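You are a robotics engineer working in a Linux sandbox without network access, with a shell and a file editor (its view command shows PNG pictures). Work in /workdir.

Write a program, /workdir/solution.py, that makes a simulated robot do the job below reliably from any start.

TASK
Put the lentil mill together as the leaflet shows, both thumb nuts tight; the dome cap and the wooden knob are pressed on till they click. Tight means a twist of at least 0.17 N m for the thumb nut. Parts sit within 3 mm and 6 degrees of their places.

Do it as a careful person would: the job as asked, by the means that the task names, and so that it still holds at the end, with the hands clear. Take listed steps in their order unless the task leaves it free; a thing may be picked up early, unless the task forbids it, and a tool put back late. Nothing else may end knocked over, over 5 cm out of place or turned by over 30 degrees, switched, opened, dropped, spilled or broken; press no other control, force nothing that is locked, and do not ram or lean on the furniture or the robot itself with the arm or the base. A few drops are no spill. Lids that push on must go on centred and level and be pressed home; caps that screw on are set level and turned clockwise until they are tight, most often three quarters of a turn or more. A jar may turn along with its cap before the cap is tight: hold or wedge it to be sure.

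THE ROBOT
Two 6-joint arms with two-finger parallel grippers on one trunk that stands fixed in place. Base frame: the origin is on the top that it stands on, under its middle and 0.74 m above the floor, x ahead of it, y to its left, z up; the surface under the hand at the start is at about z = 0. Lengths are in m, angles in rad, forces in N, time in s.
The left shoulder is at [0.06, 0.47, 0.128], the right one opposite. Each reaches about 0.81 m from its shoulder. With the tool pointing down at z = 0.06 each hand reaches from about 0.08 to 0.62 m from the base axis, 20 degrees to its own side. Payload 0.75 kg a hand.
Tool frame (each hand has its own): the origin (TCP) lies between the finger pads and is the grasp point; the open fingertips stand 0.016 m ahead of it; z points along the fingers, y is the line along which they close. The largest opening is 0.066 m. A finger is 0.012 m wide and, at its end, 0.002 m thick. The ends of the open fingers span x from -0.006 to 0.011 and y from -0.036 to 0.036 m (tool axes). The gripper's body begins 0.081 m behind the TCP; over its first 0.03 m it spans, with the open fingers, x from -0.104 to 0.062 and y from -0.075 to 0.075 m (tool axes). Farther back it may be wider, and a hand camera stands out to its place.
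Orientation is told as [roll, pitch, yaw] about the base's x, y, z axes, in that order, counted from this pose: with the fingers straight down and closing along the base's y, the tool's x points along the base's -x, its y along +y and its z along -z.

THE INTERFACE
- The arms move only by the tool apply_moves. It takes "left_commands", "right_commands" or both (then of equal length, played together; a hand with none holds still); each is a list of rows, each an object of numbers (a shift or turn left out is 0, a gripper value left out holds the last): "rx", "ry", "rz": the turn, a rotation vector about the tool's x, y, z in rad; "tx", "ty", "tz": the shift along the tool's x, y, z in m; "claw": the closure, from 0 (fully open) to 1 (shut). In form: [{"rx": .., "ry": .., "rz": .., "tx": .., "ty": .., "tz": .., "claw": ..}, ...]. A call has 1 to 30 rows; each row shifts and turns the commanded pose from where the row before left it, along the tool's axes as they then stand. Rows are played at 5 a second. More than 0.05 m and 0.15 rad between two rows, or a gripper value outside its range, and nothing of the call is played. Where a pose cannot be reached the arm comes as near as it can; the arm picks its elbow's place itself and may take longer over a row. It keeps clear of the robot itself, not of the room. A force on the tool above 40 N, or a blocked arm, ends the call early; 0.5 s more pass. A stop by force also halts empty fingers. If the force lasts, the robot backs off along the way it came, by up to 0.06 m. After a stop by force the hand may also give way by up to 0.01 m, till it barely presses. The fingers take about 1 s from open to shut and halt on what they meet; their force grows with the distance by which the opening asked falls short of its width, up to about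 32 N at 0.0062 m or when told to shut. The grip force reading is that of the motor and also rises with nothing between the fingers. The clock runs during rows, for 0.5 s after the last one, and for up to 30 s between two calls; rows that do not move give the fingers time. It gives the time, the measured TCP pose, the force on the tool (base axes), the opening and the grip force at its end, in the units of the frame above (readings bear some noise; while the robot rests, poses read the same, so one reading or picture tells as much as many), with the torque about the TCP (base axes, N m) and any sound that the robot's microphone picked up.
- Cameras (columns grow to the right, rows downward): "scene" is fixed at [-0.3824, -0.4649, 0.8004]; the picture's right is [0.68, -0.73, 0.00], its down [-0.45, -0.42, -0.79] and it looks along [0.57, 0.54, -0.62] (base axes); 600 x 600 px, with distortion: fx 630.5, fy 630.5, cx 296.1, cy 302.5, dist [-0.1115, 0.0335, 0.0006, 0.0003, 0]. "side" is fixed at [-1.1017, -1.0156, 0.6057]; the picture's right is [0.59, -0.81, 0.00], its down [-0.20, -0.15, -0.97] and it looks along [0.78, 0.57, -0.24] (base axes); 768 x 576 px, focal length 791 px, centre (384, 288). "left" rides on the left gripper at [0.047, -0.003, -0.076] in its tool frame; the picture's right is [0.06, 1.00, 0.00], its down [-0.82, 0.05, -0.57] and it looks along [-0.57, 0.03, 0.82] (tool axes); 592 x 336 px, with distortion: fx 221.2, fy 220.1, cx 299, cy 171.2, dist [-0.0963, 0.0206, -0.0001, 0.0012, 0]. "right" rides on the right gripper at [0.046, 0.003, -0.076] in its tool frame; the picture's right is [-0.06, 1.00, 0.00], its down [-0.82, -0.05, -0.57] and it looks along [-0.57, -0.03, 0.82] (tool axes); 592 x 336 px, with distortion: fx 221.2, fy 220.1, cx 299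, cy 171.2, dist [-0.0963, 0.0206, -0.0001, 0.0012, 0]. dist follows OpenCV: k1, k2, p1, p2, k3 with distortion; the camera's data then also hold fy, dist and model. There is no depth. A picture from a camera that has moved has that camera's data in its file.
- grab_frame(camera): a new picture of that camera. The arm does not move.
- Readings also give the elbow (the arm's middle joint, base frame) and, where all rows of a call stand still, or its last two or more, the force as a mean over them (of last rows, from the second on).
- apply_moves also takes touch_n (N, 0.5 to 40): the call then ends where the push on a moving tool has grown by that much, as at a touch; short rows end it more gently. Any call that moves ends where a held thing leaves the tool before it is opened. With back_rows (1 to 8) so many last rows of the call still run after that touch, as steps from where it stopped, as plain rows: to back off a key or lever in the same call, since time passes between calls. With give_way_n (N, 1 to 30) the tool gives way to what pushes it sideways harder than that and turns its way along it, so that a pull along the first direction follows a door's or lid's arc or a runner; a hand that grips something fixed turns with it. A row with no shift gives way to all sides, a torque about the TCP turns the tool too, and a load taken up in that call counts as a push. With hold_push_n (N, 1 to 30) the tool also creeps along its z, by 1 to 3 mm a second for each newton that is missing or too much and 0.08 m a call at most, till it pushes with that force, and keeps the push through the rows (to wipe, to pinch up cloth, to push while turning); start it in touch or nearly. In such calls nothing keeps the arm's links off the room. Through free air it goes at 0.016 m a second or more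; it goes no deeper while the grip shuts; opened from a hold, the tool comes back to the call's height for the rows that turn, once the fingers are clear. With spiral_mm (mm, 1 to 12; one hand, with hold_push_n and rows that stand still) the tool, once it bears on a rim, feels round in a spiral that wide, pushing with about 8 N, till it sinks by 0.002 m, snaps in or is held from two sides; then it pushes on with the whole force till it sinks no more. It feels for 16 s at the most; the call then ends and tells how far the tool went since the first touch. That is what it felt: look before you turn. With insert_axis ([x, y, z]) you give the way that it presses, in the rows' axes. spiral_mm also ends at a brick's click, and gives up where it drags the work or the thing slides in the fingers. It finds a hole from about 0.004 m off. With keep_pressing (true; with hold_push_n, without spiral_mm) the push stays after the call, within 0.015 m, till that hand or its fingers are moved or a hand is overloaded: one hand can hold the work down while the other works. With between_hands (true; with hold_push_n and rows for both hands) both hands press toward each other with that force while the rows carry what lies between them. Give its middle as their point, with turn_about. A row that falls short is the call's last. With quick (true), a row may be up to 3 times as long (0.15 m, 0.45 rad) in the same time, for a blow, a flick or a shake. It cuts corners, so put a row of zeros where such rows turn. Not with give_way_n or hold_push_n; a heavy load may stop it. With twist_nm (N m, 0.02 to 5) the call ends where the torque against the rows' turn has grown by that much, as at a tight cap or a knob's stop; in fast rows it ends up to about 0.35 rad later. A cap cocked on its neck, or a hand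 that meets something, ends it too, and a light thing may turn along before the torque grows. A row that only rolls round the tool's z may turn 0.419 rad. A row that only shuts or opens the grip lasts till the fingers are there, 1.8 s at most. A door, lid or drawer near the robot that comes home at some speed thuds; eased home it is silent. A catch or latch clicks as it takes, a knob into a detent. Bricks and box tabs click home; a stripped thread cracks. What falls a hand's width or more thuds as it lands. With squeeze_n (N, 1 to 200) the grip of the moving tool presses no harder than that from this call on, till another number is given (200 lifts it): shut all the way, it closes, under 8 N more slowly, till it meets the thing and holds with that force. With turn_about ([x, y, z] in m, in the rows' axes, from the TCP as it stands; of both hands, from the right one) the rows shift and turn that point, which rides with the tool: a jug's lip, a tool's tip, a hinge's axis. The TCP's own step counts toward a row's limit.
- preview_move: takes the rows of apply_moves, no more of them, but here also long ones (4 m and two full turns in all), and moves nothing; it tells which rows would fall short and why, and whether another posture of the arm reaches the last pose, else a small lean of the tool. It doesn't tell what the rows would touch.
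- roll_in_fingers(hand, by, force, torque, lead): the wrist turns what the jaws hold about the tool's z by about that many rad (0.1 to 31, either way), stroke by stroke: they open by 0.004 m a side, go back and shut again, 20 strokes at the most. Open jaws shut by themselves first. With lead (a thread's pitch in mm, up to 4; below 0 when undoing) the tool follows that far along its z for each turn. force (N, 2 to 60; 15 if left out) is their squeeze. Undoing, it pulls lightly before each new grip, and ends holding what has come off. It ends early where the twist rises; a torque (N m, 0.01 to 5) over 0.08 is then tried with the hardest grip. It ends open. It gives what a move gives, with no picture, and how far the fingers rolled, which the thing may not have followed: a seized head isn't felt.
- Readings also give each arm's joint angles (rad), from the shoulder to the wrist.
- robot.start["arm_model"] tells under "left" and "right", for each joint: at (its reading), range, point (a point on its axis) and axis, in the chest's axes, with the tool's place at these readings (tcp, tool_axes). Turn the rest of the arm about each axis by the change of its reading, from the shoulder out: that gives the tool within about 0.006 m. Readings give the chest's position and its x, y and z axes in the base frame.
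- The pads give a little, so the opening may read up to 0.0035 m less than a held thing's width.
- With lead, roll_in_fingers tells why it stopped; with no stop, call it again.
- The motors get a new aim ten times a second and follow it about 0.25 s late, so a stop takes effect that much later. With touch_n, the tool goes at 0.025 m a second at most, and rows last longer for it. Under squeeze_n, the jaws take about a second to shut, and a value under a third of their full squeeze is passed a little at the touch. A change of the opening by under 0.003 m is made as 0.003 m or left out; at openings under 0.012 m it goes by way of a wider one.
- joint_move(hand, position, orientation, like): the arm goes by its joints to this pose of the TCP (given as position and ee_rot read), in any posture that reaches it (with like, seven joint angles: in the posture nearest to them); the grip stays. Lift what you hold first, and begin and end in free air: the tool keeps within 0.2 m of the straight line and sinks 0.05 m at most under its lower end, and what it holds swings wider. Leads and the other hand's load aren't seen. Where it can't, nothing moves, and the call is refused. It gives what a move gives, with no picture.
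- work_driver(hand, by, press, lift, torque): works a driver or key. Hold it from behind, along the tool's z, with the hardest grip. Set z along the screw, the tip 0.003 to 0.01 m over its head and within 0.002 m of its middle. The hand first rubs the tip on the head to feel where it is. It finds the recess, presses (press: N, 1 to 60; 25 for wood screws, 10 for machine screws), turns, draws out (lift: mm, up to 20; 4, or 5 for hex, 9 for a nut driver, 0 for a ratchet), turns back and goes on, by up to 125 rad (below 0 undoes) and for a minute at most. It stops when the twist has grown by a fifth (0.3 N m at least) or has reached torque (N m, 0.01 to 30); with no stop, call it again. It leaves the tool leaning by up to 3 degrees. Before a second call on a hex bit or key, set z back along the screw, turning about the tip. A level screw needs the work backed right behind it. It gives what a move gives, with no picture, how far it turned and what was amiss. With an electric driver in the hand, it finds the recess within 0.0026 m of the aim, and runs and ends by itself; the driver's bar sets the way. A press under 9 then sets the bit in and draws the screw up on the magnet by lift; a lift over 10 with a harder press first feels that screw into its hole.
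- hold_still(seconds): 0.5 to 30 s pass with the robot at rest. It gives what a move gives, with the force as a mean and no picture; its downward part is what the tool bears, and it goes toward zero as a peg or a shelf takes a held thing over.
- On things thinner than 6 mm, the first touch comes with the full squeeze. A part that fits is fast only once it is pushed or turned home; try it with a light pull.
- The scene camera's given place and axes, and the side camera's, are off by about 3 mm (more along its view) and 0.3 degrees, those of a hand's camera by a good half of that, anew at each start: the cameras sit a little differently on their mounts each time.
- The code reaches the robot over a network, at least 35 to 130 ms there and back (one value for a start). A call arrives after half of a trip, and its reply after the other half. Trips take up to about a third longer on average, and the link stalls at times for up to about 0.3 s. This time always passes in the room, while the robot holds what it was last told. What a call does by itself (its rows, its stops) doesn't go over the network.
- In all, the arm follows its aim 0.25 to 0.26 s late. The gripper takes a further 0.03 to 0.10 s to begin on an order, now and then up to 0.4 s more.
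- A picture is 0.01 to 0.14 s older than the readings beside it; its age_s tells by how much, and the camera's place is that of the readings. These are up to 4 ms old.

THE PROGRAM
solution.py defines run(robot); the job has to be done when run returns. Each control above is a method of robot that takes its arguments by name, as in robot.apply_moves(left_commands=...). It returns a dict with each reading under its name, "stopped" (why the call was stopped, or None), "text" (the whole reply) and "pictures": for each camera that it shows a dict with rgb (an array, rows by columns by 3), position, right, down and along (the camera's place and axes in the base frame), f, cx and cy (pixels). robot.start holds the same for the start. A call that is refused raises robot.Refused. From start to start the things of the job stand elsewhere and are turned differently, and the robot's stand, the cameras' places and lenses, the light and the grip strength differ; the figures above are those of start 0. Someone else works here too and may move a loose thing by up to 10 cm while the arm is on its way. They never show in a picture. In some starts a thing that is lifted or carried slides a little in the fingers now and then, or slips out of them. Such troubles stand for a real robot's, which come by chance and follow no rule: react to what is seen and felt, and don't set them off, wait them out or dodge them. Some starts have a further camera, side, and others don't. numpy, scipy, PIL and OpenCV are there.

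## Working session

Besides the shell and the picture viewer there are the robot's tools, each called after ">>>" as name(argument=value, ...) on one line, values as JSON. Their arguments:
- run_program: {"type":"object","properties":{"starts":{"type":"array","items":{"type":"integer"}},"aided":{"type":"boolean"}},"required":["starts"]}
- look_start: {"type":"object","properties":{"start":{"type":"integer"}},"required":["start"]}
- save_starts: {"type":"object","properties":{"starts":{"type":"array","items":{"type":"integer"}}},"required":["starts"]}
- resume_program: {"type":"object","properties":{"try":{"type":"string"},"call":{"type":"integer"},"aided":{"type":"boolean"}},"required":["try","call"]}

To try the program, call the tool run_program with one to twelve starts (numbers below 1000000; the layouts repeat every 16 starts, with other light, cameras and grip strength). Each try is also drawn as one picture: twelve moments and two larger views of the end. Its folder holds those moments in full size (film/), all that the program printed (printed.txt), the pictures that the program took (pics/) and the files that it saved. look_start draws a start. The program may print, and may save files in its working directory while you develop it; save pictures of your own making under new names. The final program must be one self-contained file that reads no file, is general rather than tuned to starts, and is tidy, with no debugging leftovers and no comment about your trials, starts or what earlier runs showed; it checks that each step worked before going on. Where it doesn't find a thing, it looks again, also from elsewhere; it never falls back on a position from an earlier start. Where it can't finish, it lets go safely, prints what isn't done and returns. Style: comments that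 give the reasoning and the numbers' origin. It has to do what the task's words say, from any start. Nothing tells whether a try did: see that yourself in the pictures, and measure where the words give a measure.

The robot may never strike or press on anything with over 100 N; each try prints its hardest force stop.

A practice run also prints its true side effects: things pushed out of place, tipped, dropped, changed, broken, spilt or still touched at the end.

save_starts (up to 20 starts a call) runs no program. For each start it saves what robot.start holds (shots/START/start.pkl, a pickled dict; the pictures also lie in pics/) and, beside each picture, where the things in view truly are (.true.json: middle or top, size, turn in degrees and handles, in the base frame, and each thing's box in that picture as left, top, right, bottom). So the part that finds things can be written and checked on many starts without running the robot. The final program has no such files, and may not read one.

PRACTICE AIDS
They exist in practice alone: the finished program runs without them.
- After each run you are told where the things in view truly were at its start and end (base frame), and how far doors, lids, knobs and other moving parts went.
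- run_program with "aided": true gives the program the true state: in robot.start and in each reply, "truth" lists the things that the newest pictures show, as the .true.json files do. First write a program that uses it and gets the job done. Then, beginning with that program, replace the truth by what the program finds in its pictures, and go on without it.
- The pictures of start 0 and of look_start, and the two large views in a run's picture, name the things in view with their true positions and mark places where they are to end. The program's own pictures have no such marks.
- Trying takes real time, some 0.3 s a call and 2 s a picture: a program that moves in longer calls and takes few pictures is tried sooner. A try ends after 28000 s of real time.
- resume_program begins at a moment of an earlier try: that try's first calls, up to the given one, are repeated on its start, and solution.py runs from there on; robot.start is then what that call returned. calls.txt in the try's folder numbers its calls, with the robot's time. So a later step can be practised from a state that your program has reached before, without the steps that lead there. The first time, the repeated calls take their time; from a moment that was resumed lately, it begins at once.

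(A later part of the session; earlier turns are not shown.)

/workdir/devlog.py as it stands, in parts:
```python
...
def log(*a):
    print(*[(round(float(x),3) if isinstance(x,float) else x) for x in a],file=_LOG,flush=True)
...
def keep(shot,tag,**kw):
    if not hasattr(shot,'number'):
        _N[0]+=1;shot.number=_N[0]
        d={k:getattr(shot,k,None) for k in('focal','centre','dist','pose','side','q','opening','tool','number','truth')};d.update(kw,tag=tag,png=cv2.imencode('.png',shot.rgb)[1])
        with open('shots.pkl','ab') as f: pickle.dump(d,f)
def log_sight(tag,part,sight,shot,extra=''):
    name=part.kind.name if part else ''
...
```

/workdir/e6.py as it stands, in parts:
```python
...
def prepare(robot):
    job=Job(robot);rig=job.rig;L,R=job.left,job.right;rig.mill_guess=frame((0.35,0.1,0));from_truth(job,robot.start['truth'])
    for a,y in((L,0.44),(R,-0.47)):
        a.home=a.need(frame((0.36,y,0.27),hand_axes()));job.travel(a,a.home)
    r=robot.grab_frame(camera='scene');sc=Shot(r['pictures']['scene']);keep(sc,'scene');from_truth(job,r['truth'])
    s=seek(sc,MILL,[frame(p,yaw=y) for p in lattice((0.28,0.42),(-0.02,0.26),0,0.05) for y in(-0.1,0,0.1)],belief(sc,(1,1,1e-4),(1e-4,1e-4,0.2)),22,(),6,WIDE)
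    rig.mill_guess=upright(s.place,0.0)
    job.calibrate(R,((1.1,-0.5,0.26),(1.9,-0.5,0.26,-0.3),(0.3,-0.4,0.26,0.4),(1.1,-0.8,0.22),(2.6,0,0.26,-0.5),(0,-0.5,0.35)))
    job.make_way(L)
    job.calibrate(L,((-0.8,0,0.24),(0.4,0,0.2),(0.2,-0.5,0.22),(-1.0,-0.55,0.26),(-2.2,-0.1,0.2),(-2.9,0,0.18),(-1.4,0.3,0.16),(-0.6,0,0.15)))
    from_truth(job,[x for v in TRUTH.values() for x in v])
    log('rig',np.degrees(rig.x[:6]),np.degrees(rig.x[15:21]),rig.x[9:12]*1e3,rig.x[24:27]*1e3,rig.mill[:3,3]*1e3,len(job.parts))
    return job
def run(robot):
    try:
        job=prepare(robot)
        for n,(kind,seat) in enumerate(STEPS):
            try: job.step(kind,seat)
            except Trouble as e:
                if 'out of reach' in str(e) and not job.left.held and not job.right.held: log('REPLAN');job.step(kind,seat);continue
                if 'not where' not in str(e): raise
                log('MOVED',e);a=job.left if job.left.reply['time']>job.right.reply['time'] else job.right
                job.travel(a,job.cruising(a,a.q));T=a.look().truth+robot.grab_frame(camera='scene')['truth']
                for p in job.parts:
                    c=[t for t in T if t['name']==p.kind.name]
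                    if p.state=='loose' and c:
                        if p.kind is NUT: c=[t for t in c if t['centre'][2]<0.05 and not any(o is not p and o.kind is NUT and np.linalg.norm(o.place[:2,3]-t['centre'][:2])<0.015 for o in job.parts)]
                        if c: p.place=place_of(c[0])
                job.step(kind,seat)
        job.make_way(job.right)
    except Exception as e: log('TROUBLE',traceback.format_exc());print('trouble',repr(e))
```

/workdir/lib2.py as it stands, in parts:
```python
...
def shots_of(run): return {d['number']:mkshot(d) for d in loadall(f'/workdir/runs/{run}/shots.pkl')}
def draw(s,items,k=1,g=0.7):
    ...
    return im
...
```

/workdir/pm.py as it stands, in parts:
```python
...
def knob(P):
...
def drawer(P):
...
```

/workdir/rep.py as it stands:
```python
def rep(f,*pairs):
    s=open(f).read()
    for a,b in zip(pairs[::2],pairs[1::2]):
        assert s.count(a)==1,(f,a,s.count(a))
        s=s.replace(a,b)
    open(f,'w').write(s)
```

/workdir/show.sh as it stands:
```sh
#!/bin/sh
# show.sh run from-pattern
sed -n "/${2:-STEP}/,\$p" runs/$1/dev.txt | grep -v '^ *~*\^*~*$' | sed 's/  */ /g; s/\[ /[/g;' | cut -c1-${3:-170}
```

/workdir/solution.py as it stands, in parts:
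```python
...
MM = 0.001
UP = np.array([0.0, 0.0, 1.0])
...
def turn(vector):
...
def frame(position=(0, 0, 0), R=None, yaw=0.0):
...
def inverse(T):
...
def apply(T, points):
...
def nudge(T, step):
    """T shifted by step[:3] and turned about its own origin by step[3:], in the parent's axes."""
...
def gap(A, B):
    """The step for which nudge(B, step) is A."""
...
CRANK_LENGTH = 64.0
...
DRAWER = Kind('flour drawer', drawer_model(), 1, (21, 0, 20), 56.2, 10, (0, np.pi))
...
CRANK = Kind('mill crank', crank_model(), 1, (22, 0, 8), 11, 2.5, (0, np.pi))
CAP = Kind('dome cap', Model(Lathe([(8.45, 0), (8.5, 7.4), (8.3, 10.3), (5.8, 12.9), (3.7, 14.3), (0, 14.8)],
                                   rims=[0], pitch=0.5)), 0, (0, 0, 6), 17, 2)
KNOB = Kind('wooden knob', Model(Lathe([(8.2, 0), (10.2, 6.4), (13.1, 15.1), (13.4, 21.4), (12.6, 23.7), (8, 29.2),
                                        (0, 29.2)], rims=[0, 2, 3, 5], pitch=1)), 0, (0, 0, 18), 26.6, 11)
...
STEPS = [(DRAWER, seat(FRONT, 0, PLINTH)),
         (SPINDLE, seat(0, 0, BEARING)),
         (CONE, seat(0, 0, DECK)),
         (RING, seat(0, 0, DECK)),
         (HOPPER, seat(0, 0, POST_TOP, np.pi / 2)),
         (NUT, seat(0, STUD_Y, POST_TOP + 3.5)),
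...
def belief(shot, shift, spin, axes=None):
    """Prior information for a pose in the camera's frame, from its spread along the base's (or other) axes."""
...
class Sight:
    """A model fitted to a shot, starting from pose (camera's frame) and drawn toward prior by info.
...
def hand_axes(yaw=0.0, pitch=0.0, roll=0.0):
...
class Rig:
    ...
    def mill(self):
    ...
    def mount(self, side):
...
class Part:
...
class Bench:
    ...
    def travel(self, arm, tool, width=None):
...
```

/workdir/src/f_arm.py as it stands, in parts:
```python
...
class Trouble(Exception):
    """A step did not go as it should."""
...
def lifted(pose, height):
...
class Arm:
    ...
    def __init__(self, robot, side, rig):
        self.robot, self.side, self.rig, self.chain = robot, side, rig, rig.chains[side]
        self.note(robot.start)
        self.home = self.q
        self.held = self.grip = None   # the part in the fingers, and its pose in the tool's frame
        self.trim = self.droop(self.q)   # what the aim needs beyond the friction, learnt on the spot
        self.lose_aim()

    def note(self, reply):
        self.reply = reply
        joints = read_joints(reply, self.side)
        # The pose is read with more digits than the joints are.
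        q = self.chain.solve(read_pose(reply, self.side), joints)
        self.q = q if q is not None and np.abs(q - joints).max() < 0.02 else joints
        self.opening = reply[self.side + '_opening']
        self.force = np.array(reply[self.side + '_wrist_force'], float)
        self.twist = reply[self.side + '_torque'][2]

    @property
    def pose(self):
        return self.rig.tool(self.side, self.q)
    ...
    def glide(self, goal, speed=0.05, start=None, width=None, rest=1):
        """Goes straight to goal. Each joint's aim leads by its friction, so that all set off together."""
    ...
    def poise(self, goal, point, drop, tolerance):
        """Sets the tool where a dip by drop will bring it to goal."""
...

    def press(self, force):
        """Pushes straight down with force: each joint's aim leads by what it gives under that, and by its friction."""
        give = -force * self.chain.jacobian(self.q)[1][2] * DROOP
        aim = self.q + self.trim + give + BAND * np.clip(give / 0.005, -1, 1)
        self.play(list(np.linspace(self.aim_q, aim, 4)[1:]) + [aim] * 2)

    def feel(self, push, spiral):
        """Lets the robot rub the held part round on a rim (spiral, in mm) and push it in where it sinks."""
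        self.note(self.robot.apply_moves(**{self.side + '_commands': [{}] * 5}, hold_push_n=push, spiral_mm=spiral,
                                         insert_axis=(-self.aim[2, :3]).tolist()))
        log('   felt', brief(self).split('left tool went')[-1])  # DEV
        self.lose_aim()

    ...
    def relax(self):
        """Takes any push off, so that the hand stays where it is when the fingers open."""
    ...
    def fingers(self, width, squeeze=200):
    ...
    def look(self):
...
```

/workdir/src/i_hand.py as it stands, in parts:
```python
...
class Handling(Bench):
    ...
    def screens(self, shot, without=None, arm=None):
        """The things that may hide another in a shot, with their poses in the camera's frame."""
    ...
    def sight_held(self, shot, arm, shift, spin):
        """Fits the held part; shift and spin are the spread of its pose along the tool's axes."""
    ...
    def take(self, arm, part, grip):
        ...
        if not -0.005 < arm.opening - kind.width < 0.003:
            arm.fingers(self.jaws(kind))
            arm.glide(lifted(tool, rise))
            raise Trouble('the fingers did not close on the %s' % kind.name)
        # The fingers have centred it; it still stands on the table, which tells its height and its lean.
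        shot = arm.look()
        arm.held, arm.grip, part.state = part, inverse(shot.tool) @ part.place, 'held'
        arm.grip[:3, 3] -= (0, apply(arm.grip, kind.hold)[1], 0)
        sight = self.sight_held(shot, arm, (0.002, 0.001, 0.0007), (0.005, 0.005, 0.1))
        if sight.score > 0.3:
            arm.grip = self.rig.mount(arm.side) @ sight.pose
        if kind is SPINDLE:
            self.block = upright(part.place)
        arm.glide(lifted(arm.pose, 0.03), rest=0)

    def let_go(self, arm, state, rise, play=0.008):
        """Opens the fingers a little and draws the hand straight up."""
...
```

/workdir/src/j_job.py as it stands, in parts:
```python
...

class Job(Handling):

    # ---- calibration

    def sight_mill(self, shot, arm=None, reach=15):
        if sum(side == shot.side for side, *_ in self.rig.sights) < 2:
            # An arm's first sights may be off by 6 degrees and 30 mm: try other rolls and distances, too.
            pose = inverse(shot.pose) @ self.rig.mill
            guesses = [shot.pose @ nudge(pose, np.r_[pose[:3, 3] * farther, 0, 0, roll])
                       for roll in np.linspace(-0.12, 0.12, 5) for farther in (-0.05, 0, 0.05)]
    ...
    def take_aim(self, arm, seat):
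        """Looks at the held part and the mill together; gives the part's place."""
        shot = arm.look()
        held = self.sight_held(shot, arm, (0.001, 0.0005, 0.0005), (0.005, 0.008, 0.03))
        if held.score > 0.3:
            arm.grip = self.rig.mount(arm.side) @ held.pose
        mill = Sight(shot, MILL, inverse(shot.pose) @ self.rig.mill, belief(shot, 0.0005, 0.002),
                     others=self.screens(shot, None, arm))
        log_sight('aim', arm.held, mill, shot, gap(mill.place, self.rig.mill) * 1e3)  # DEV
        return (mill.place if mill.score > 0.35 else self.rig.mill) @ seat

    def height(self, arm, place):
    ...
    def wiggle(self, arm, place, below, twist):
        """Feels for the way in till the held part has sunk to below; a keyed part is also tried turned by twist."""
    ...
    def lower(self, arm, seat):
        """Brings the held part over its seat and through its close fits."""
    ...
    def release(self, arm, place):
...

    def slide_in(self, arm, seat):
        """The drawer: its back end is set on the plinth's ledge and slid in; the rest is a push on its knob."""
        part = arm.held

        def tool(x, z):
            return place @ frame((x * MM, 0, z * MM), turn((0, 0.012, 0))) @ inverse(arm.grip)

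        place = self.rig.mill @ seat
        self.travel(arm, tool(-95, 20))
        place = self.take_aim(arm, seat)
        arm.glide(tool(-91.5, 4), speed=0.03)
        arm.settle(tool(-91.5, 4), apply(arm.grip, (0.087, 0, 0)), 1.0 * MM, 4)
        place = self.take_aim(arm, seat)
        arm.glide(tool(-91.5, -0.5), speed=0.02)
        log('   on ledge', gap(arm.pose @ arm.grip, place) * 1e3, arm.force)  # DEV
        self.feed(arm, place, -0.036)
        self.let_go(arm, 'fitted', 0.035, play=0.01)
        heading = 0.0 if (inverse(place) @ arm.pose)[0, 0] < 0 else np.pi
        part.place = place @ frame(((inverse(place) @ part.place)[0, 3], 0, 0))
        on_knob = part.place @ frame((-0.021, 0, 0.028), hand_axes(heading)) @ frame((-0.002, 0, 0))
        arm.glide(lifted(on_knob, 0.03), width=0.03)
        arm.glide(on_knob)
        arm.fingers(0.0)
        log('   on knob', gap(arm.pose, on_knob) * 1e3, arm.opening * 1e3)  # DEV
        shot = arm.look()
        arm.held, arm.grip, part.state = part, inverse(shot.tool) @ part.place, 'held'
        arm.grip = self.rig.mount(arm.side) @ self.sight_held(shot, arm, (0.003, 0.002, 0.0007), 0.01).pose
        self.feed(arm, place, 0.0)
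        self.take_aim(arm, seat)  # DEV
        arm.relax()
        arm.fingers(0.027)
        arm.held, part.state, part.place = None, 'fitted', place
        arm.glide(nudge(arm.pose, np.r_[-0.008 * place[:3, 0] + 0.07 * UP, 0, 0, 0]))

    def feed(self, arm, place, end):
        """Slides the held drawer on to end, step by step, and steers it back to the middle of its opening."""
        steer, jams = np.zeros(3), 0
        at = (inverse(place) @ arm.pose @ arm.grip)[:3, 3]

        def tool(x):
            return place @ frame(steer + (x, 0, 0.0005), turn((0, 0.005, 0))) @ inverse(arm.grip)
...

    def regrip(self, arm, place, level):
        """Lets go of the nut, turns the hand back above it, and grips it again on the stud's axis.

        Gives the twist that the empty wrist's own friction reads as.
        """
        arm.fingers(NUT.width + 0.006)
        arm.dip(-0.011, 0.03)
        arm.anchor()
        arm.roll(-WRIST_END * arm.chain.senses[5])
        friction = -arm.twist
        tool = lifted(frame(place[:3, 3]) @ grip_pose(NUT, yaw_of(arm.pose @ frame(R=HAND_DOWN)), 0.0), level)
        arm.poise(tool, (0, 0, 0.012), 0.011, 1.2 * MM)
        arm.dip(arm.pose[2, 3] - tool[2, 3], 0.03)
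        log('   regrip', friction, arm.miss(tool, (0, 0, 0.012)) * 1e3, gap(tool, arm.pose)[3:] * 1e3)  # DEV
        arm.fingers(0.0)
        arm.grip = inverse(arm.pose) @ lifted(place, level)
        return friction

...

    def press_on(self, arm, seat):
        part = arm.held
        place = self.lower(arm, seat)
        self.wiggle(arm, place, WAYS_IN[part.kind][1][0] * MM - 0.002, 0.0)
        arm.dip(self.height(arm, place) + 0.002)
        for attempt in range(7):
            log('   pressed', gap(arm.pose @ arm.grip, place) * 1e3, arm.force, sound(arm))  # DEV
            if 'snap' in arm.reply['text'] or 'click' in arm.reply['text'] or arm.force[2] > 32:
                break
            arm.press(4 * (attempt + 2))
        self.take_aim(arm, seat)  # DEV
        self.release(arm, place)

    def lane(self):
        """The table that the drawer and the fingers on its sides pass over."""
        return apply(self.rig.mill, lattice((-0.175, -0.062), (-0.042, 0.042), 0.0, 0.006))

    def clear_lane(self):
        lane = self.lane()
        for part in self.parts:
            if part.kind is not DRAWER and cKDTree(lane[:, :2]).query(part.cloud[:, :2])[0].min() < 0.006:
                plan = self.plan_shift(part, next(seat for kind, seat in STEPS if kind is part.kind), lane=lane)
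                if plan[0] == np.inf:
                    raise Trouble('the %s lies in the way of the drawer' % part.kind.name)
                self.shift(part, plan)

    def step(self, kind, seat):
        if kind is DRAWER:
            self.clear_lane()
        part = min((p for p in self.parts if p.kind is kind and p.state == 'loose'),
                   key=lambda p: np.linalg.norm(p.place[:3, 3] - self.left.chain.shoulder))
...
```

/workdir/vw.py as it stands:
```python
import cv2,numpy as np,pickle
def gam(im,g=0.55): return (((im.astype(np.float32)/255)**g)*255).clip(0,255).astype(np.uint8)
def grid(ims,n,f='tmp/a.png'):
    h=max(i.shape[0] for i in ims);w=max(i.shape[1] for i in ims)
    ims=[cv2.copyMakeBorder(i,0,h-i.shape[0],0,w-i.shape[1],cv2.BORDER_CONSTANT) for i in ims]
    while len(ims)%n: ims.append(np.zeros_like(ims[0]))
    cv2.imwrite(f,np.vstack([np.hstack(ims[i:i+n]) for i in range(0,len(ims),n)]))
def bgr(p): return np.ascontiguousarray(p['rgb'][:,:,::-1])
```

```bash
cd /workdir; for s in 8 5; do echo == $s; grep -E 'tighten' runs/017_start$s/dev.txt | cut -c1-200; ./show.sh 017_start$s "STEP mill crank" 150 | grep -vE 'settle|at grip|opening| aim ' ; done; ./show.sh 017_start2 "STEP" 130 | grep -E 'fed|ledge|held'
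```

```text
== 8
   tighten 0.105 0.00 0.04 0.05 0.11 0.18 0.18 0.24 0.28 0.28 0.28 0.35 
   tighten 0.095 0.00 0.14 0.18 0.11 0.01 0.01 0.05 0.14 0.19 0.24 0.15 0.26 0.28 0.25 0.29 0.27 0.31 
STEP mill crank [176.1 -11.3] 716.0
 plan 0.683 [array([11.5, -5. ]), array([11.5, -89.2])]
 #69 loose 0.61 207 [175.7 -9.8 2.3] -5 T[207, -14, 13] -5 0
 #70 held 0.61 180 [175.3 -10. 2.8] -5 [0.5 0. -0.4 0.7 0.7 -0.8] T[206, -14, 13] -5 0
 #71 held 0.65 180 [340.6 172.5 159. ] -89 [-0. 0. 0. 0.5 2.9 -2. ] T[342, 134, 172] -90 1
 #72 held 0.57 180 [341.4 175.6 152.5] -89 [0. 0. -0. 0.4 1.3 1.2] T[343, 137, 165] -90 1
 over [-1. 0.4 21.3 -20.8 -18. 0.9]
 dipped [0.5 1.1 9.8 6.2 -2.6 1.7] [-2.8 5.2 0.2] 
 felt since the first touch: [0.0003, -0.0012, -0.0024]
 wiggle 0 [1.6 -1.6 -2.5 22.8 -5.6 3.7] [-9.2 16.1 9.4]
 gate 0.0 [2.5 -1.7 -2.5 4.5 1.3 3.4] [1.1 1.6 8. ] 
 #73 held 0.37 171 [343.5 173.7 129.5] -89 [-0.2 -0.2 -0.1 -0.2 0.1 -3.7] T[346, 136, 141] -90 8
STEP dome cap [206. -118.] 767.0
 plan 1.063 [array([-20.1, -113. ]), array([-20.1, -44.2])]
 #74 loose 0.76 90 [208.6 -117.3 1.2] -128 T[206, -118, 7] -128 0
 #75 loose 0.66 91 [208.6 -117. 1.2] -128 T[206, -118, 7] -128 0
 #76 held 0.31 58 [206. -115.1 0.9] -129 [0.8 -1.6 0. -0.1 -0.1 17.2] T[205, -118, 7] -128 0
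 #77 held 0.23 56 [341.5 172.5 161. ] -59 [-0.5 -0.1 -0.2 -0. 0. 0.4] T[345, 167, 170] -58 0
 #78 held 0.28 58 [342.1 175.9 153.8] -59 [-0.2 -0.2 -0.1 -0.1 -0. 1.5] T[346, 171, 163] -58 1
 over [-0.3 -0.5 9.7 1.8 4.3 -3.1]
 dipped [1.7 0.2 5. 4.2 6.3 -2.8] [-4.2 3.2 6.5] 
 pressed [2.2 -0.1 5. 5.5 6.3 -4.5] [-4.1 3.9 10.4] 
 pressed [2.3 -0.4 5. 3. 7.7 -1.5] [-0.7 -0.8 13.6] 
 pressed [1.8 -0.8 4.9 0.6 11.8 -0.3] [-2. 0.7 12.6] 
 pressed [1.6 -0.6 4.7 1.3 12.5 -0.4] [0.1 -0.6 18.1] 
 pressed [1.3 -0.2 4.6 2.8 13.8 -0.4] [0.6 -1. 20.7] 
 pressed [1.2 0.1 4.1 3. 16.6 0.8] [0.3 -1.1 21.7] 
 pressed [-0.3 1.2 -0.9 13.1 30.9 3.4] [-0.6 -0.1 19.7] 
 #79 held 0.36 41 [340.3 176.8 139.6] -59 [0.5 0.3 0.1 0.1 -0.1 -1.1] T[345, 171, 156] -62 5
STEP wooden knob [219.7 60.4] 802.3
 plan 0.0 [array([0. , -59.9]), array([0. , -44.2])]
 #80 loose 0.52 155 [218.9 59.9 1.1] 150 T[220, 57, 15] 151 0
 #81 held 0.63 122 [218.8 59.9 1.8] 150 [0. 0.1 -0.7 1.1 -1.3 0.6] T[220, 57, 15] 150 0
 #82 held 0.62 112 [342. 109.3 163.8] 166 [-0. 0.1 -0.2 -0.3 -4.5 -0.3] T[342, 102, 178] 166 0
 #83 held 0.66 110 [343.4 111.9 157.6] 166 [0.1 -0. -0.2 0.6 -1.3 0.2] T[344, 105, 172] 166 0
 over [0.3 -0.1 16.8 -10. -6.4 1.2]
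 dipped [0.8 -0.4 9.6 4. 3.6 1.2] [-1.2 0.8 2.2] 
 pressed [1.1 -0.6 -2.7 25.5 21.7 1.1] [-3. 4.3 0.5] 
 pressed [-1.6 -1. -8.2 38.3 34.6 -3. ] [-3.4 3.6 2.3] 
 pressed [-4.9 -2.8 -13.7 47.5 45.3 -10. ] [-2.8 1.5 4.6] 
 pressed [-6.3 -2.9 -20.1 60.2 53.8 -13. ] [0.7 -1.3 10.8] 
 pressed [-7.1 -2.8 -21.6 64.7 57.8 -13.1] [-1.8 2.7 16.2] 
 pressed [-7.4 -2.8 -22. 64.7 59.2 -15. ] [-1.9 2.5 18.3] 
 pressed [-7.3 -2.9 -22.2 66.9 59.8 -15.1] [-2.6 2.1 21. ] 
 #84 held 0.22 94 [335.9 109.2 121.4] 165 [0.2 -0. 0. -0.2 -0.2 -0.1] T[340, 100, 142] 157 16
== 5
   tighten 0.07 0.00 0.08 0.06 0.00 0.05 0.01 0.02 0.01 -0.01 0.04 0.03 0.05 0.00 0.05 0.01 0.05 0.02 0.04 0.05 
   tighten 0.1 0.00 0.09 0.15 0.26 0.32 
   tighten 0.1 0.00 0.14 0.17 0.19 0.12 0.09 -0.02 0.04 0.06 0.13 0.19 0.20 0.25 0.25 0.30 0.32 
STEP mill crank [294.1 -235. ] 815.5
 shift right 2.777 [160. 120.]
 #60 loose 0.44 211 [293.3 -232.2 0.9] 92 T[293, -204, 13] 92 0
 #61 held 0.21 180 [294.3 -231.7 2. ] 93 [0.1 1.7 -1.2 -0.1 -2.7 -25.8] T[294, -204, 13] 92 0
 set down [-0.4 0.3 -0.2 2.7 -2.7 0.7]
 plan 0.191 [array([0., -30.]), array([0., -90.])]
 #62 loose 0.57 223 [159. 117. 0.] -30 T[187, 101, 13] -29 0
 #63 held 0.55 199 [159.1 117.3 0. ] -30 [0.1 0.8 0. -0.1 -1.1 8.8] T[187, 101, 13] -30 0
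 #64 held 0.52 199 [339.9 74. 166.9] -90 [-0.1 0.1 0.2 -0.7 -2.3 -2.1] T[341, 40, 180] -90 0
 #65 held 0.54 199 [343.8 74. 152.4] -90 [0. -0. 0. -0.6 0.4 0.7] T[344, 40, 165] -90 0
 over [-0.3 0.4 22.4 -16.1 -11.3 -0.3]
 dipped [1.5 -1.5 8.5 -1.3 -2.2 -0.9] [-0.3 -0.8 2. ] 
 gate 0.0 [1.3 -0.8 -0.3 -2.3 -4.2 -0.5] [5.9 -8.1 6.8] 
 #66 held 0.51 195 [344.7 72.2 131.8] -90 [0. 0. -0. 0.3 2.4 1.7] T[345, 38, 144] -90 0
STEP dome cap [527. -212.] 897.6
 shift right 0.219 [220. 40.]
 #67 loose 0.33 89 [530.9 -204.3 -0. ] 142 T[527, -212, 7] 142 0
MOVED the dome cap is not where it was
STEP dome cap [527. -212.] 902.8
 shift right 0.219 [220. 40.]
 #68 loose 0.42 89 [531.6 -204.1 0.2] 142 T[527, -212, 7] 142 0
 #69 loose 0.35 87 [531.1 -205.1 0.1] 142 T[527, -212, 7] 142 0
 #70 held 0.24 36 [533. -207.6 0.1] 142 [-0. -0.8 -0. -0.1 0. 0.1] T[528, -213, 7] 142 0
 set down [1.3 0.3 1.7 -1.1 -3.2 -2.5]
 plan 0.074 [array([0. , -149.9]), array([0., -60.])]
 #71 loose 0.61 86 [226.1 40.7 -0.7] -90 T[224, 37, 7] -90 0
 #72 loose 0.56 87 [225.7 40.6 -0.6] -90 T[224, 37, 7] -90 0
 #73 held 0.74 32 [224.9 42.7 -0.6] -90 [0.3 -1.3 -0. -0.1 0. -0.1] T[223, 39, 7] -91 0
 tight route -0.606
 #74 held 0.33 33 [341.4 72.1 168.3] -1 [0.1 -0. 0. -0. -0. 0. ] T[346, 67, 176] -1 1
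 #75 held 0.31 31 [344.6 71.9 153.7] 0 [-1.7 -0.1 -0.2 -0. 0.3 -0. ] T[348, 68, 161] -1 1
 over [-0.1 0.4 11.3 -1.9 -2.1 2.3]
 dipped [0.8 -0.1 7.9 2.9 -0.5 1.3] [-5.2 8. 4.6] 
 felt since the first touch: [-0.0022, 0.0004, -0.008] | heard: snap | stopped in row 5 (left hand): it sank and bears again, or is held from two side
 wiggle 0 [-1.5 -0.5 -0.1 -0.7 3.3 -5.6] [2.2 -2.9 1.7]
 pressed [-1.7 -0.2 0. 0.1 3.8 -5.6] [-3.6 5.7 -4.2] 
 pressed [-1.6 -0.3 -0.1 -0.7 3.3 -5.6] [-1.8 1.9 -1. ] 
 pressed [-1.6 -0.6 -0.2 -1.7 5. -5.6] [0.4 0. 3.9] 
 pressed [-1.7 -0.5 -0.2 -3.5 4. -5.5] [0. 1. 5.8] 
 pressed [-1.9 -0.1 -0.3 -1.7 5. -5.5] [0.8 -0.8 10. ] 
 pressed [-2.5 0.2 -0.4 -3. 5.4 -3.4] [1.3 -0.5 13.3] 
 pressed [-2.7 0.2 -0.4 -7.7 7.3 -3.3] [0. 0.6 14.2] 
 #76 held 0.0 12 [341.4 73. 143.6] 0 [-0.7 0.4 -0.1 0.1 0.1 0. ] T[345, 70, 151] -3 0
STEP wooden knob [357. -213.] 1010.7
 shift right 0.6 [220. 40.]
 #77 loose 0.63 152 [356. -209.3 1.2] -6 T[357, -213, 15] -6 0
 #78 loose 0.62 152 [356.1 -209.4 1.4] -6 T[357, -213, 15] -6 0
 #79 held 0.59 100 [354.9 -208.7 2.1] -6 [0.1 1.6 -0.7 1. -1.6 -0.4] T[356, -212, 15] -6 0
 set down [0.8 1.1 -1.4 -1.9 5.6 -3.2]
 plan 0.6 [array([-11.5, -74.8]), array([-11.5, -60. ])]
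 #80 loose 0.52 190 [221.4 38.5 0.3] 30 T[221, 37, 15] 30 0
 #81 held 0.54 151 [220.8 38.2 0. ] 29 [-0. 0.7 0.3 -0.2 -1.1 17.9] T[221, 37, 15] 30 0
 #82 held 0.51 151 [340.2 9.5 171.7] 44 [-0.2 -0. 0.4 -0.3 -2.3 2. ] T[340, 7, 186] 45 0
 #83 held 0.58 151 [343.9 9.6 158.6] 45 [-0.1 0.1 0.2 -0.6 -1.6 4.7] T[344, 7, 174] 46 1
 over [-0.5 -0.1 16.8 -5.4 -4.2 0.5]
 dipped [0.8 -1. 11.3 -0.1 -3.3 1.2] [-0.3 -0.4 2.8] 
 felt since the first touch: [0.0005, -0.0025, -0.0092] | heard: pop | stopped in row 5 (left hand): it sank and bears again, or is held from two side
 wiggle 0 [2.1 -6.3 -16. -16.1 -20.9 0.5] [-0.6 1.2 2.2]
 pressed [0.5 -5.6 4.2 -43.1 -36.1 0.1] [4.1 -6.4 -0.6] 
 pressed [-3. -4.5 1.9 -34.9 -26.6 -3.1] [0.3 -1.1 0.7] 
 pressed [-8. -4.1 0.3 -23.7 -14.1 -8.9] [-3.1 3.6 -0.4] 
 pressed [-12.4 -2.6 -5.6 -8.8 1.7 -11.5] [1.4 -2.7 2.4] 
 pressed [-19.1 -1.5 -12. 11.7 22. -19.5] [-3.7 4.8 1.7] 
 pressed [-22.5 -1.9 -14.3 15. 32. -21.9] [1.8 -3.7 8.8] 
 pressed [-24.4 -1.4 -16.5 19.9 39.5 -22.8] [2. -3.7 12.9] 
 #84 held 0.19 151 [317.7 8.8 125.7] 44 [0.5 0. -0.1 0.2 -1.6 -1.2] T[318, 6, 143] 41 17
 #17 held 0.47 156 [190.9 98.2 0.4] 93 [0.6 -0.3 -0. -1.5 0.7 0.3] T[192, 134, 19] 3 0
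 #18 held 0.54 156 [192.2 66.7 29. ] 0 [-0. -0. 0. 0.3 -0.1 -0.9] T[229, 70, 47] -90 1
 #19 held 0.5 156 [198.9 63.2 12.2] 1 [0.1 -0. 0.1 0.3 1.5 0.1] T[235, 66, 30] -90 1
 on ledge [-90.6 -2.8 2.3 -9.8 10.3 0.8] [-0.2 -5. 1.7]
 fed -77.643 [-88.6 -0.4 0.3] [0. 0. 0.] [-10.5 12.5 4. ]
 fed -79.435 [-87.8 0.4 0.6] [0. 0.3 0.1] [-8.4 10.4 1.3]
 fed -77.132 [-88.5 -0.2 -0.8] [0. 0.1 -1.4] [-10.9 13.2 4.2]
 fed -79.24 [-88.4 -0.4 0.9] [0. 1.2 0.6] [-8.8 9.9 1. ]
 fed -78.652 [-88.6 -0.5 -0.6] [0. -0.1 0.1] [-8.7 11. 0.7]
 fed -79.29 [-80.2 0.8 -1.2] [0. 1.5 -0.1] [-4.4 8.1 -0.4]
 fed -67.236 [-69.9 0.8 -0.8] [0. 1. 0.9] [-5.7 8. -2.4]
 fed -56.851 [-58.7 0.4 -0.6] [0. 0.6 1.7] [-5.1 8.5 -2. ]
 fed -45.72 [-47.7 -0. 0.1] [0. 0.3 2.4] [-5.7 8.6 -1.6]
 fed -35.0 [-45.3 0.3 0.5] [0. 0.3 2.7] [-11.6 14.6 0.8]
```

```bash
cd /workdir; ls runs/017_start8/film; python3 - <<'E'
exec(open('lib2.py').read())
S=shots_of('017_start8');T=shots_of('017_start5')
ims=[draw(S[n],[],1)[:,100:500] for n in (73,76,78,79,83,84)]+[draw(T[n],[],1)[:,100:500] for n in (75,76,84)]
cv2.imwrite('tmp/a.png',np.vstack([np.hstack(ims[i:i+3]) for i in (0,3,6)]))
E
```

```text
00_0s.png
01_35s.png
02_64s.png
03_100s.png
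04_147s.png
05_207s.png
06_260s.png
07_361s.png
08_498s.png
09_656s.png
10_731s.png
11_850s.png
```

View /workdir/tmp/a.png

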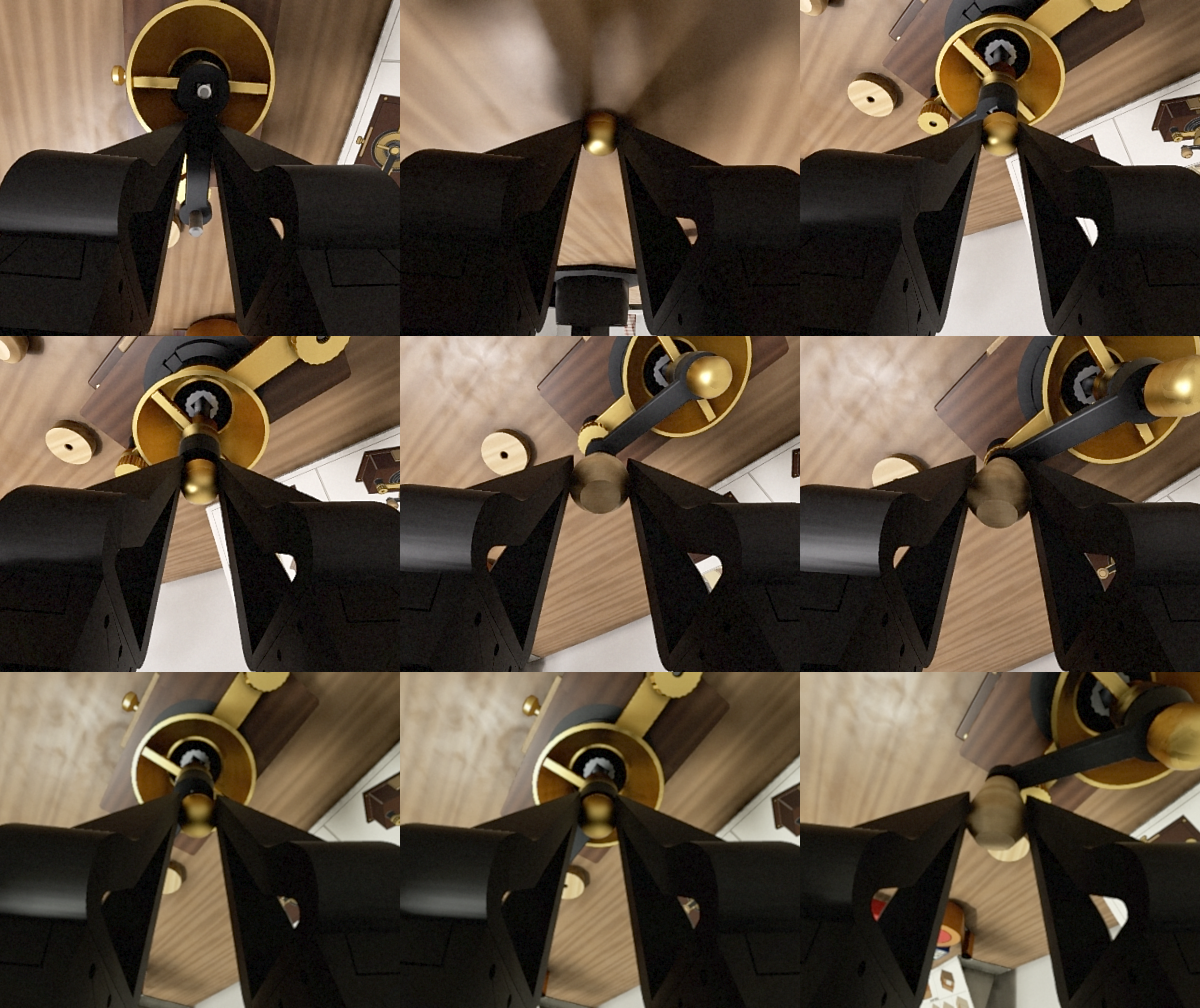

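View /workdir/runs/017_start8/film.png

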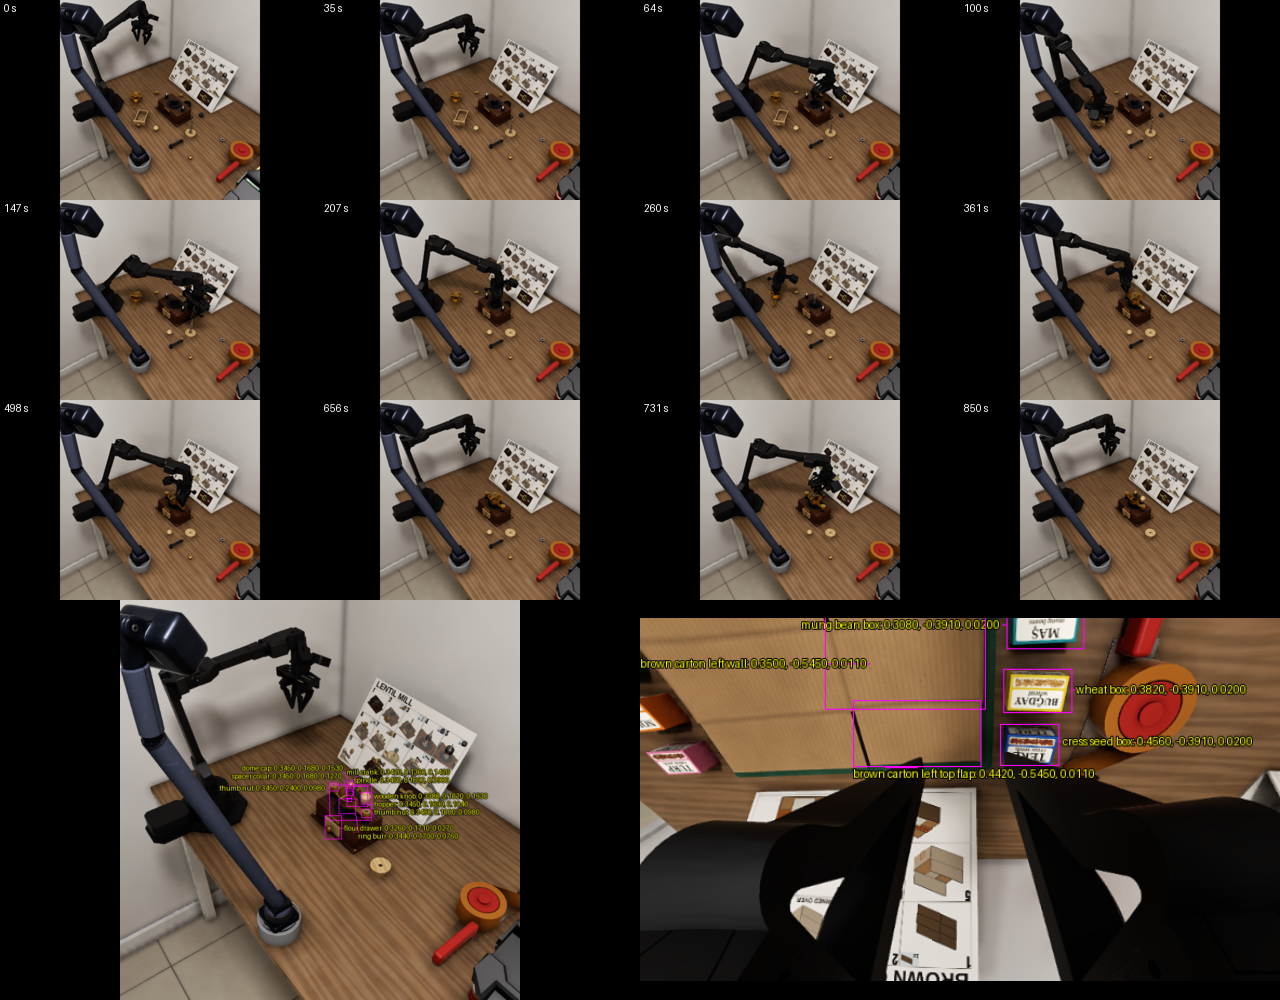

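```bash
cd /workdir
python3 - <<'E'
from rep import rep
s=open('src/f_arm.py').read()
a=s.index('    def press(');b=s.index('    def feel(')
s=s[:a]+s[b:]
open('src/f_arm.py','w').write(s)
rep('src/f_arm.py',"        self.note(robot.start)\n","        self.heard = ''   # the sounds since it was last cleared\n        self.note(robot.start)\n",
"        self.twist = reply[self.side + '_torque'][2]\n","        self.twist = reply[self.side + '_torque'][2]\n        self.heard += reply.get('text', '').partition('heard:')[2].partition('\\n')[0]\n")
s=open('src/j_job.py').read()
a=s.index('    def press_on(');b=s.index('    def lane(')
s=s[:a]+'''    def press_on(self, arm, seat):
        """The cap and the knob slide on freely, and click under a push of some 10 N."""
        kind = arm.held.kind
        arm.heard = ''
        place = self.lower(arm, seat)
        checkpoint(self, 'press', place=place)  # DEV
        self.press(arm, place, seat)

    def press(self, arm, place, seat):
        kind = arm.held.kind
        arm.glide(lifted(place, -0.002) @ inverse(arm.grip), speed=0.02)
        if kind is CAP:
            self.wiggle(arm, place, 0.002, 0.0)
        # The crank dips under the knob till it lies on the hopper's rim; the hand follows it, so as not to cock the knob.
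        hub = self.rig.mill @ frame((0, 0, 0.138), yaw=-np.pi / 2)
        sunk = place
        for depth in np.arange(0.004, 0.05, 0.004):
            log('   pressed', depth * 1e3, gap(arm.pose @ arm.grip, place) * 1e3, arm.force, arm.heard, tell(arm) if kind is KNOB else '')  # DEV
            if clicked(arm.heard) or arm.force[2] > 28:
                break
            dip = min(depth, 0.016) if kind is KNOB else 0.0
            sunk = hub @ frame(R=turn((0, dip / (CRANK_LENGTH * MM), 0))) @ inverse(hub) @ place @ frame((0, 0, dip - depth))
            arm.glide(sunk @ inverse(arm.grip), speed=0.02)
        if kind is KNOB:
            arm.glide(self.rig.mill @ seat @ inverse(arm.grip), speed=0.02)
        log('   after', gap(arm.pose @ arm.grip, place) * 1e3, arm.force, arm.heard, tell(arm))  # DEV
        self.release(arm, place)
        log('   free', arm.heard, tell(arm))  # DEV

'''+s[b:]
a=s.index('    def slide_in(');b=s.index('    def regrip(')
s=s[:a]+'''    def slide_in(self, arm, seat):
        """The drawer: its back end is set on the plinth's ledge and slid in; the rest is done by its knob."""
        part = arm.held
        place = self.rig.mill @ seat
        self.travel(arm, self.drawer_pose(arm, place, (-0.095, 0, 0.02)))
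        place = self.take_aim(arm, seat)
        arm.glide(self.drawer_pose(arm, place, (-0.0915, 0, 0.007)), speed=0.03, rest=2)
        place = self.take_aim(arm, seat)
        arm.poise(self.drawer_pose(arm, place, (-0.0915, 0, 0.001)), apply(arm.grip, (0.087, 0, 0)), 0.006, 1.0 * MM)
        arm.dip(arm.pose[2, 3] - self.drawer_pose(arm, place, (-0.0915, 0, 0.0005))[2, 3])
        log('   on ledge', gap(arm.pose @ arm.grip, place) * 1e3, arm.force, tell(arm))  # DEV
        self.feed(arm, place, -0.042, 0.01)
        self.let_go(arm, 'fitted', 0.035, play=0.01)
        heading = 0.0 if (inverse(place) @ arm.pose)[0, 0] < 0 else np.pi
        part.place = place @ frame(((inverse(place) @ part.place)[0, 3], 0, 0))
        on_knob = part.place @ frame((-0.021, 0, 0.028), hand_axes(heading)) @ frame((-0.002, 0, 0))
        arm.glide(lifted(on_knob, 0.03), width=0.03)
        arm.glide(on_knob)
        arm.fingers(0.0)
        log('   on knob', gap(arm.pose, on_knob) * 1e3, arm.opening * 1e3)  # DEV
        shot = arm.look()
        arm.held, arm.grip, part.state = part, inverse(shot.tool) @ part.place, 'held'
        arm.grip = self.rig.mount(arm.side) @ self.sight_held(shot, arm, (0.003, 0.002, 0.0007), 0.01).pose
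        self.feed(arm, place, 0.0, 0.0015)
        log('   home', tell(arm))  # DEV
        arm.relax()
        arm.fingers(0.027)
        arm.held, part.state, part.place = None, 'fitted', place
        arm.glide(nudge(arm.pose, np.r_[-0.008 * place[:3, 0] + 0.07 * UP, 0, 0, 0]))

    def drawer_pose(self, arm, place, offset):
        """The tool's pose for the drawer at offset from its place.

        The opening is only 2 mm higher than the drawer. So it goes in with its back end 3 mm low, which
        then surely lies on the ledge (it turns in the fingers as need be), and is levelled once inside.
        """
        pivot = frame(DRAWER.hold)
        pitch = np.interp(offset[0], (-0.08, -0.055), (0.045, 0.005))
        return place @ frame(offset) @ pivot @ frame(R=turn((0, pitch, 0))) @ inverse(arm.grip @ pivot)

    def feed(self, arm, place, end, tolerance):
        """Slides the held drawer on to end, step by step, and steers it back to the middle of its opening."""
        steer, jams = np.array([0, 0, 0.0008]), 0

        def where():
            return apply(inverse(place) @ arm.pose @ arm.grip, DRAWER.hold) - DRAWER.hold

        def slide(x):
            arm.glide(self.drawer_pose(arm, place, steer + (x, 0, 0)), speed=0.025,
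                      start=self.drawer_pose(arm, place, steer + (where()[0], 0, 0)))

        while jams < 8:
            before = where()[0]
            last = end - before < 0.016
            slide(end + (0.007 if end == 0 else 0.001) if last else before + 0.013)
            at = where()
            log('   fed', at * 1e3, steer * 1e3, arm.force)  # DEV
            stuck = last or at[0] - before < 0.005
            if stuck and at[0] > end - tolerance:
                return
            steer[1] = np.clip(steer[1] - 0.6 * at[1], -0.003, 0.003)
            if stuck:
                log('   jam', tell(arm))  # DEV
                jams += 1
                slide(at[0] - 0.006)
                steer[1:] = np.array([np.sin(jams * 2.4), np.cos(jams * 2.4)]) * min(jams + 1, 4) * 0.0007
        raise Trouble('the drawer does not go in')

'''+s[b:]
s=s.replace('''class Job(Handling):
''','''def clicked(sounds):
    return any(word in sounds for word in ('snap', 'pop', 'click'))


class Job(Handling):
''')
s=s.replace('''        return (mill.place if mill.score > 0.35 else self.rig.mill) @ seat
''','''        base = mill.place if mill.score > 0.35 else self.rig.mill
        if arm.held.kind is KNOB:
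            # The crank turns freely and has some play: its pin is where the picture shows it.
            crank = next(part for part in self.parts if part.kind is CRANK)
            nominal = base @ dict(STEPS)[CRANK]
            sight = Sight(shot, CRANK.model, inverse(shot.pose) @ crank.place,
                          belief(shot, 0.0005, (0.03, 0.005, 0.1)), inverse(shot.pose) @ nominal,
                          self.screens(shot, crank, arm))
            log_sight('crank', crank, sight, shot, gap(sight.place, nominal) * 1e3)  # DEV
            if sight.score > 0.35:
                crank.place = sight.place
            seat = inverse(base) @ frame(apply(crank.place, inverse(dict(STEPS)[CRANK]) @ seat[:, 3])[:3] if False else (crank.place @ inverse(dict(STEPS)[CRANK]) @ seat)[:3, 3], (base @ seat)[:3, :3])
        return base @ seat
''').replace("frame(apply(crank.place, inverse(dict(STEPS)[CRANK]) @ seat[:, 3])[:3] if False else (crank","frame((crank")
open('src/j_job.py','w').write(s)
rep('src/i_hand.py',"(0.002, 0.001, 0.0007), (0.005, 0.005, 0.1))","(0.0012, 0.0006, 0.001), (0.005, 0.005, 0.1))")
E
cat >> devlog.py <<'E'
def tell(arm):
    shot=arm.look();keep(shot,'tell');names=('flour drawer',) if arm.held and arm.held.kind is DRAWER else ('spindle','mill crank','dome cap','wooden knob')
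    return ' '.join(f"{t['name'].split()[-1][:2]}{[round(c*1000) for c in t['centre']]}{t['yaw']:.0f}/{t['tilt']}" for t in shot.truth or [] if t['name'] in names and t['centre'][2]>0.02).replace(', ',',')
class Counted:
    def __init__(s,r,n=0): s._r,s.n=r,n
    def __getattr__(s,k):
        f=getattr(s._r,k)
        if k in('start','Refused'): return f
        def g(**kw): s.n+=1;return f(**kw)
        return g
def checkpoint(job,tag,**kw):
    P=job.parts;d=dict(call=job.robot.n,tag=tag,kw=kw,start={k:v for k,v in job.start0.items() if k!='truth'},rig={k:getattr(job.rig,k) for k in('x','mill_guess','sights')},
      parts=[(p.kind.name,p.place,p.state) for p in P],job={k:getattr(job,k) for k in('leaflet','block')},
      arms=[dict({k:getattr(a,k) for k in('q','aim','aim_q','trim','grip','home','opening','force')},held=a.held and P.index(a.held)) for a in(job.left,job.right)])
    d['start']['pictures']={k:dict(v,rgb=v['rgb'][:8,:8]) for k,v in d['start']['pictures'].items()}
    with open('states.pkl','ab') as f: pickle.dump(d,f)
    log('   CHECK',tag,job.robot.n)
def restore(robot,blob):
    d=pickle.loads(zlib.decompress(base64.b64decode(blob)));K={k.name:k for k,_ in STEPS}
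    class Rb: start=d['start']
    job=Job(Rb);job.start0=d['start'];job.robot=job.left.robot=job.right.robot=Counted(robot,d['call'])
    job.rig.__dict__.update(d['rig']);job.__dict__.update(d['job'])
    for n,pl,stt in d['parts']: job.parts.append(Part(K[n],pl));job.parts[-1].state=stt
    for a,x in zip((job.left,job.right),d['arms']):
        a.__dict__.update(x);a.held=None if x['held'] is None else job.parts[x['held']]
    return job,d['kw']
E
python3 - <<'E'
from rep import rep
rep('e6.py',"job=Job(robot);rig","robot=Counted(robot);job=Job(robot);job.start0=robot.start;rig","            try: job.step(kind,seat)\n","            checkpoint(job,kind.name)\n            try: job.step(kind,seat)\n")
open('embed.py','w').write('''# embed.py RUN CALL tail.py -> solution.py that resumes from that checkpoint
import sys,pickle,zlib,base64,os
f=open(f'runs/{sys.argv[1]}/states.pkl','rb')
while 1:
    d=pickle.load(f)
    if d['call']==int(sys.argv[2]): break
os.system('./build.sh '+sys.argv[3])
open('solution.py','a').write('\\nBLOB=%r\\n'%base64.b64encode(zlib.compress(pickle.dumps(d))))
''')
E
./build.sh e6.py; python3 -c "import ast;ast.parse(open('solution.py').read())"; grep -n "seat = inverse(base)" src/j_job.py
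```

```text
165:            seat = inverse(base) @ frame((crank.place @ inverse(dict(STEPS)[CRANK]) @ seat)[:3, 3], (base @ seat)[:3, :3])
```

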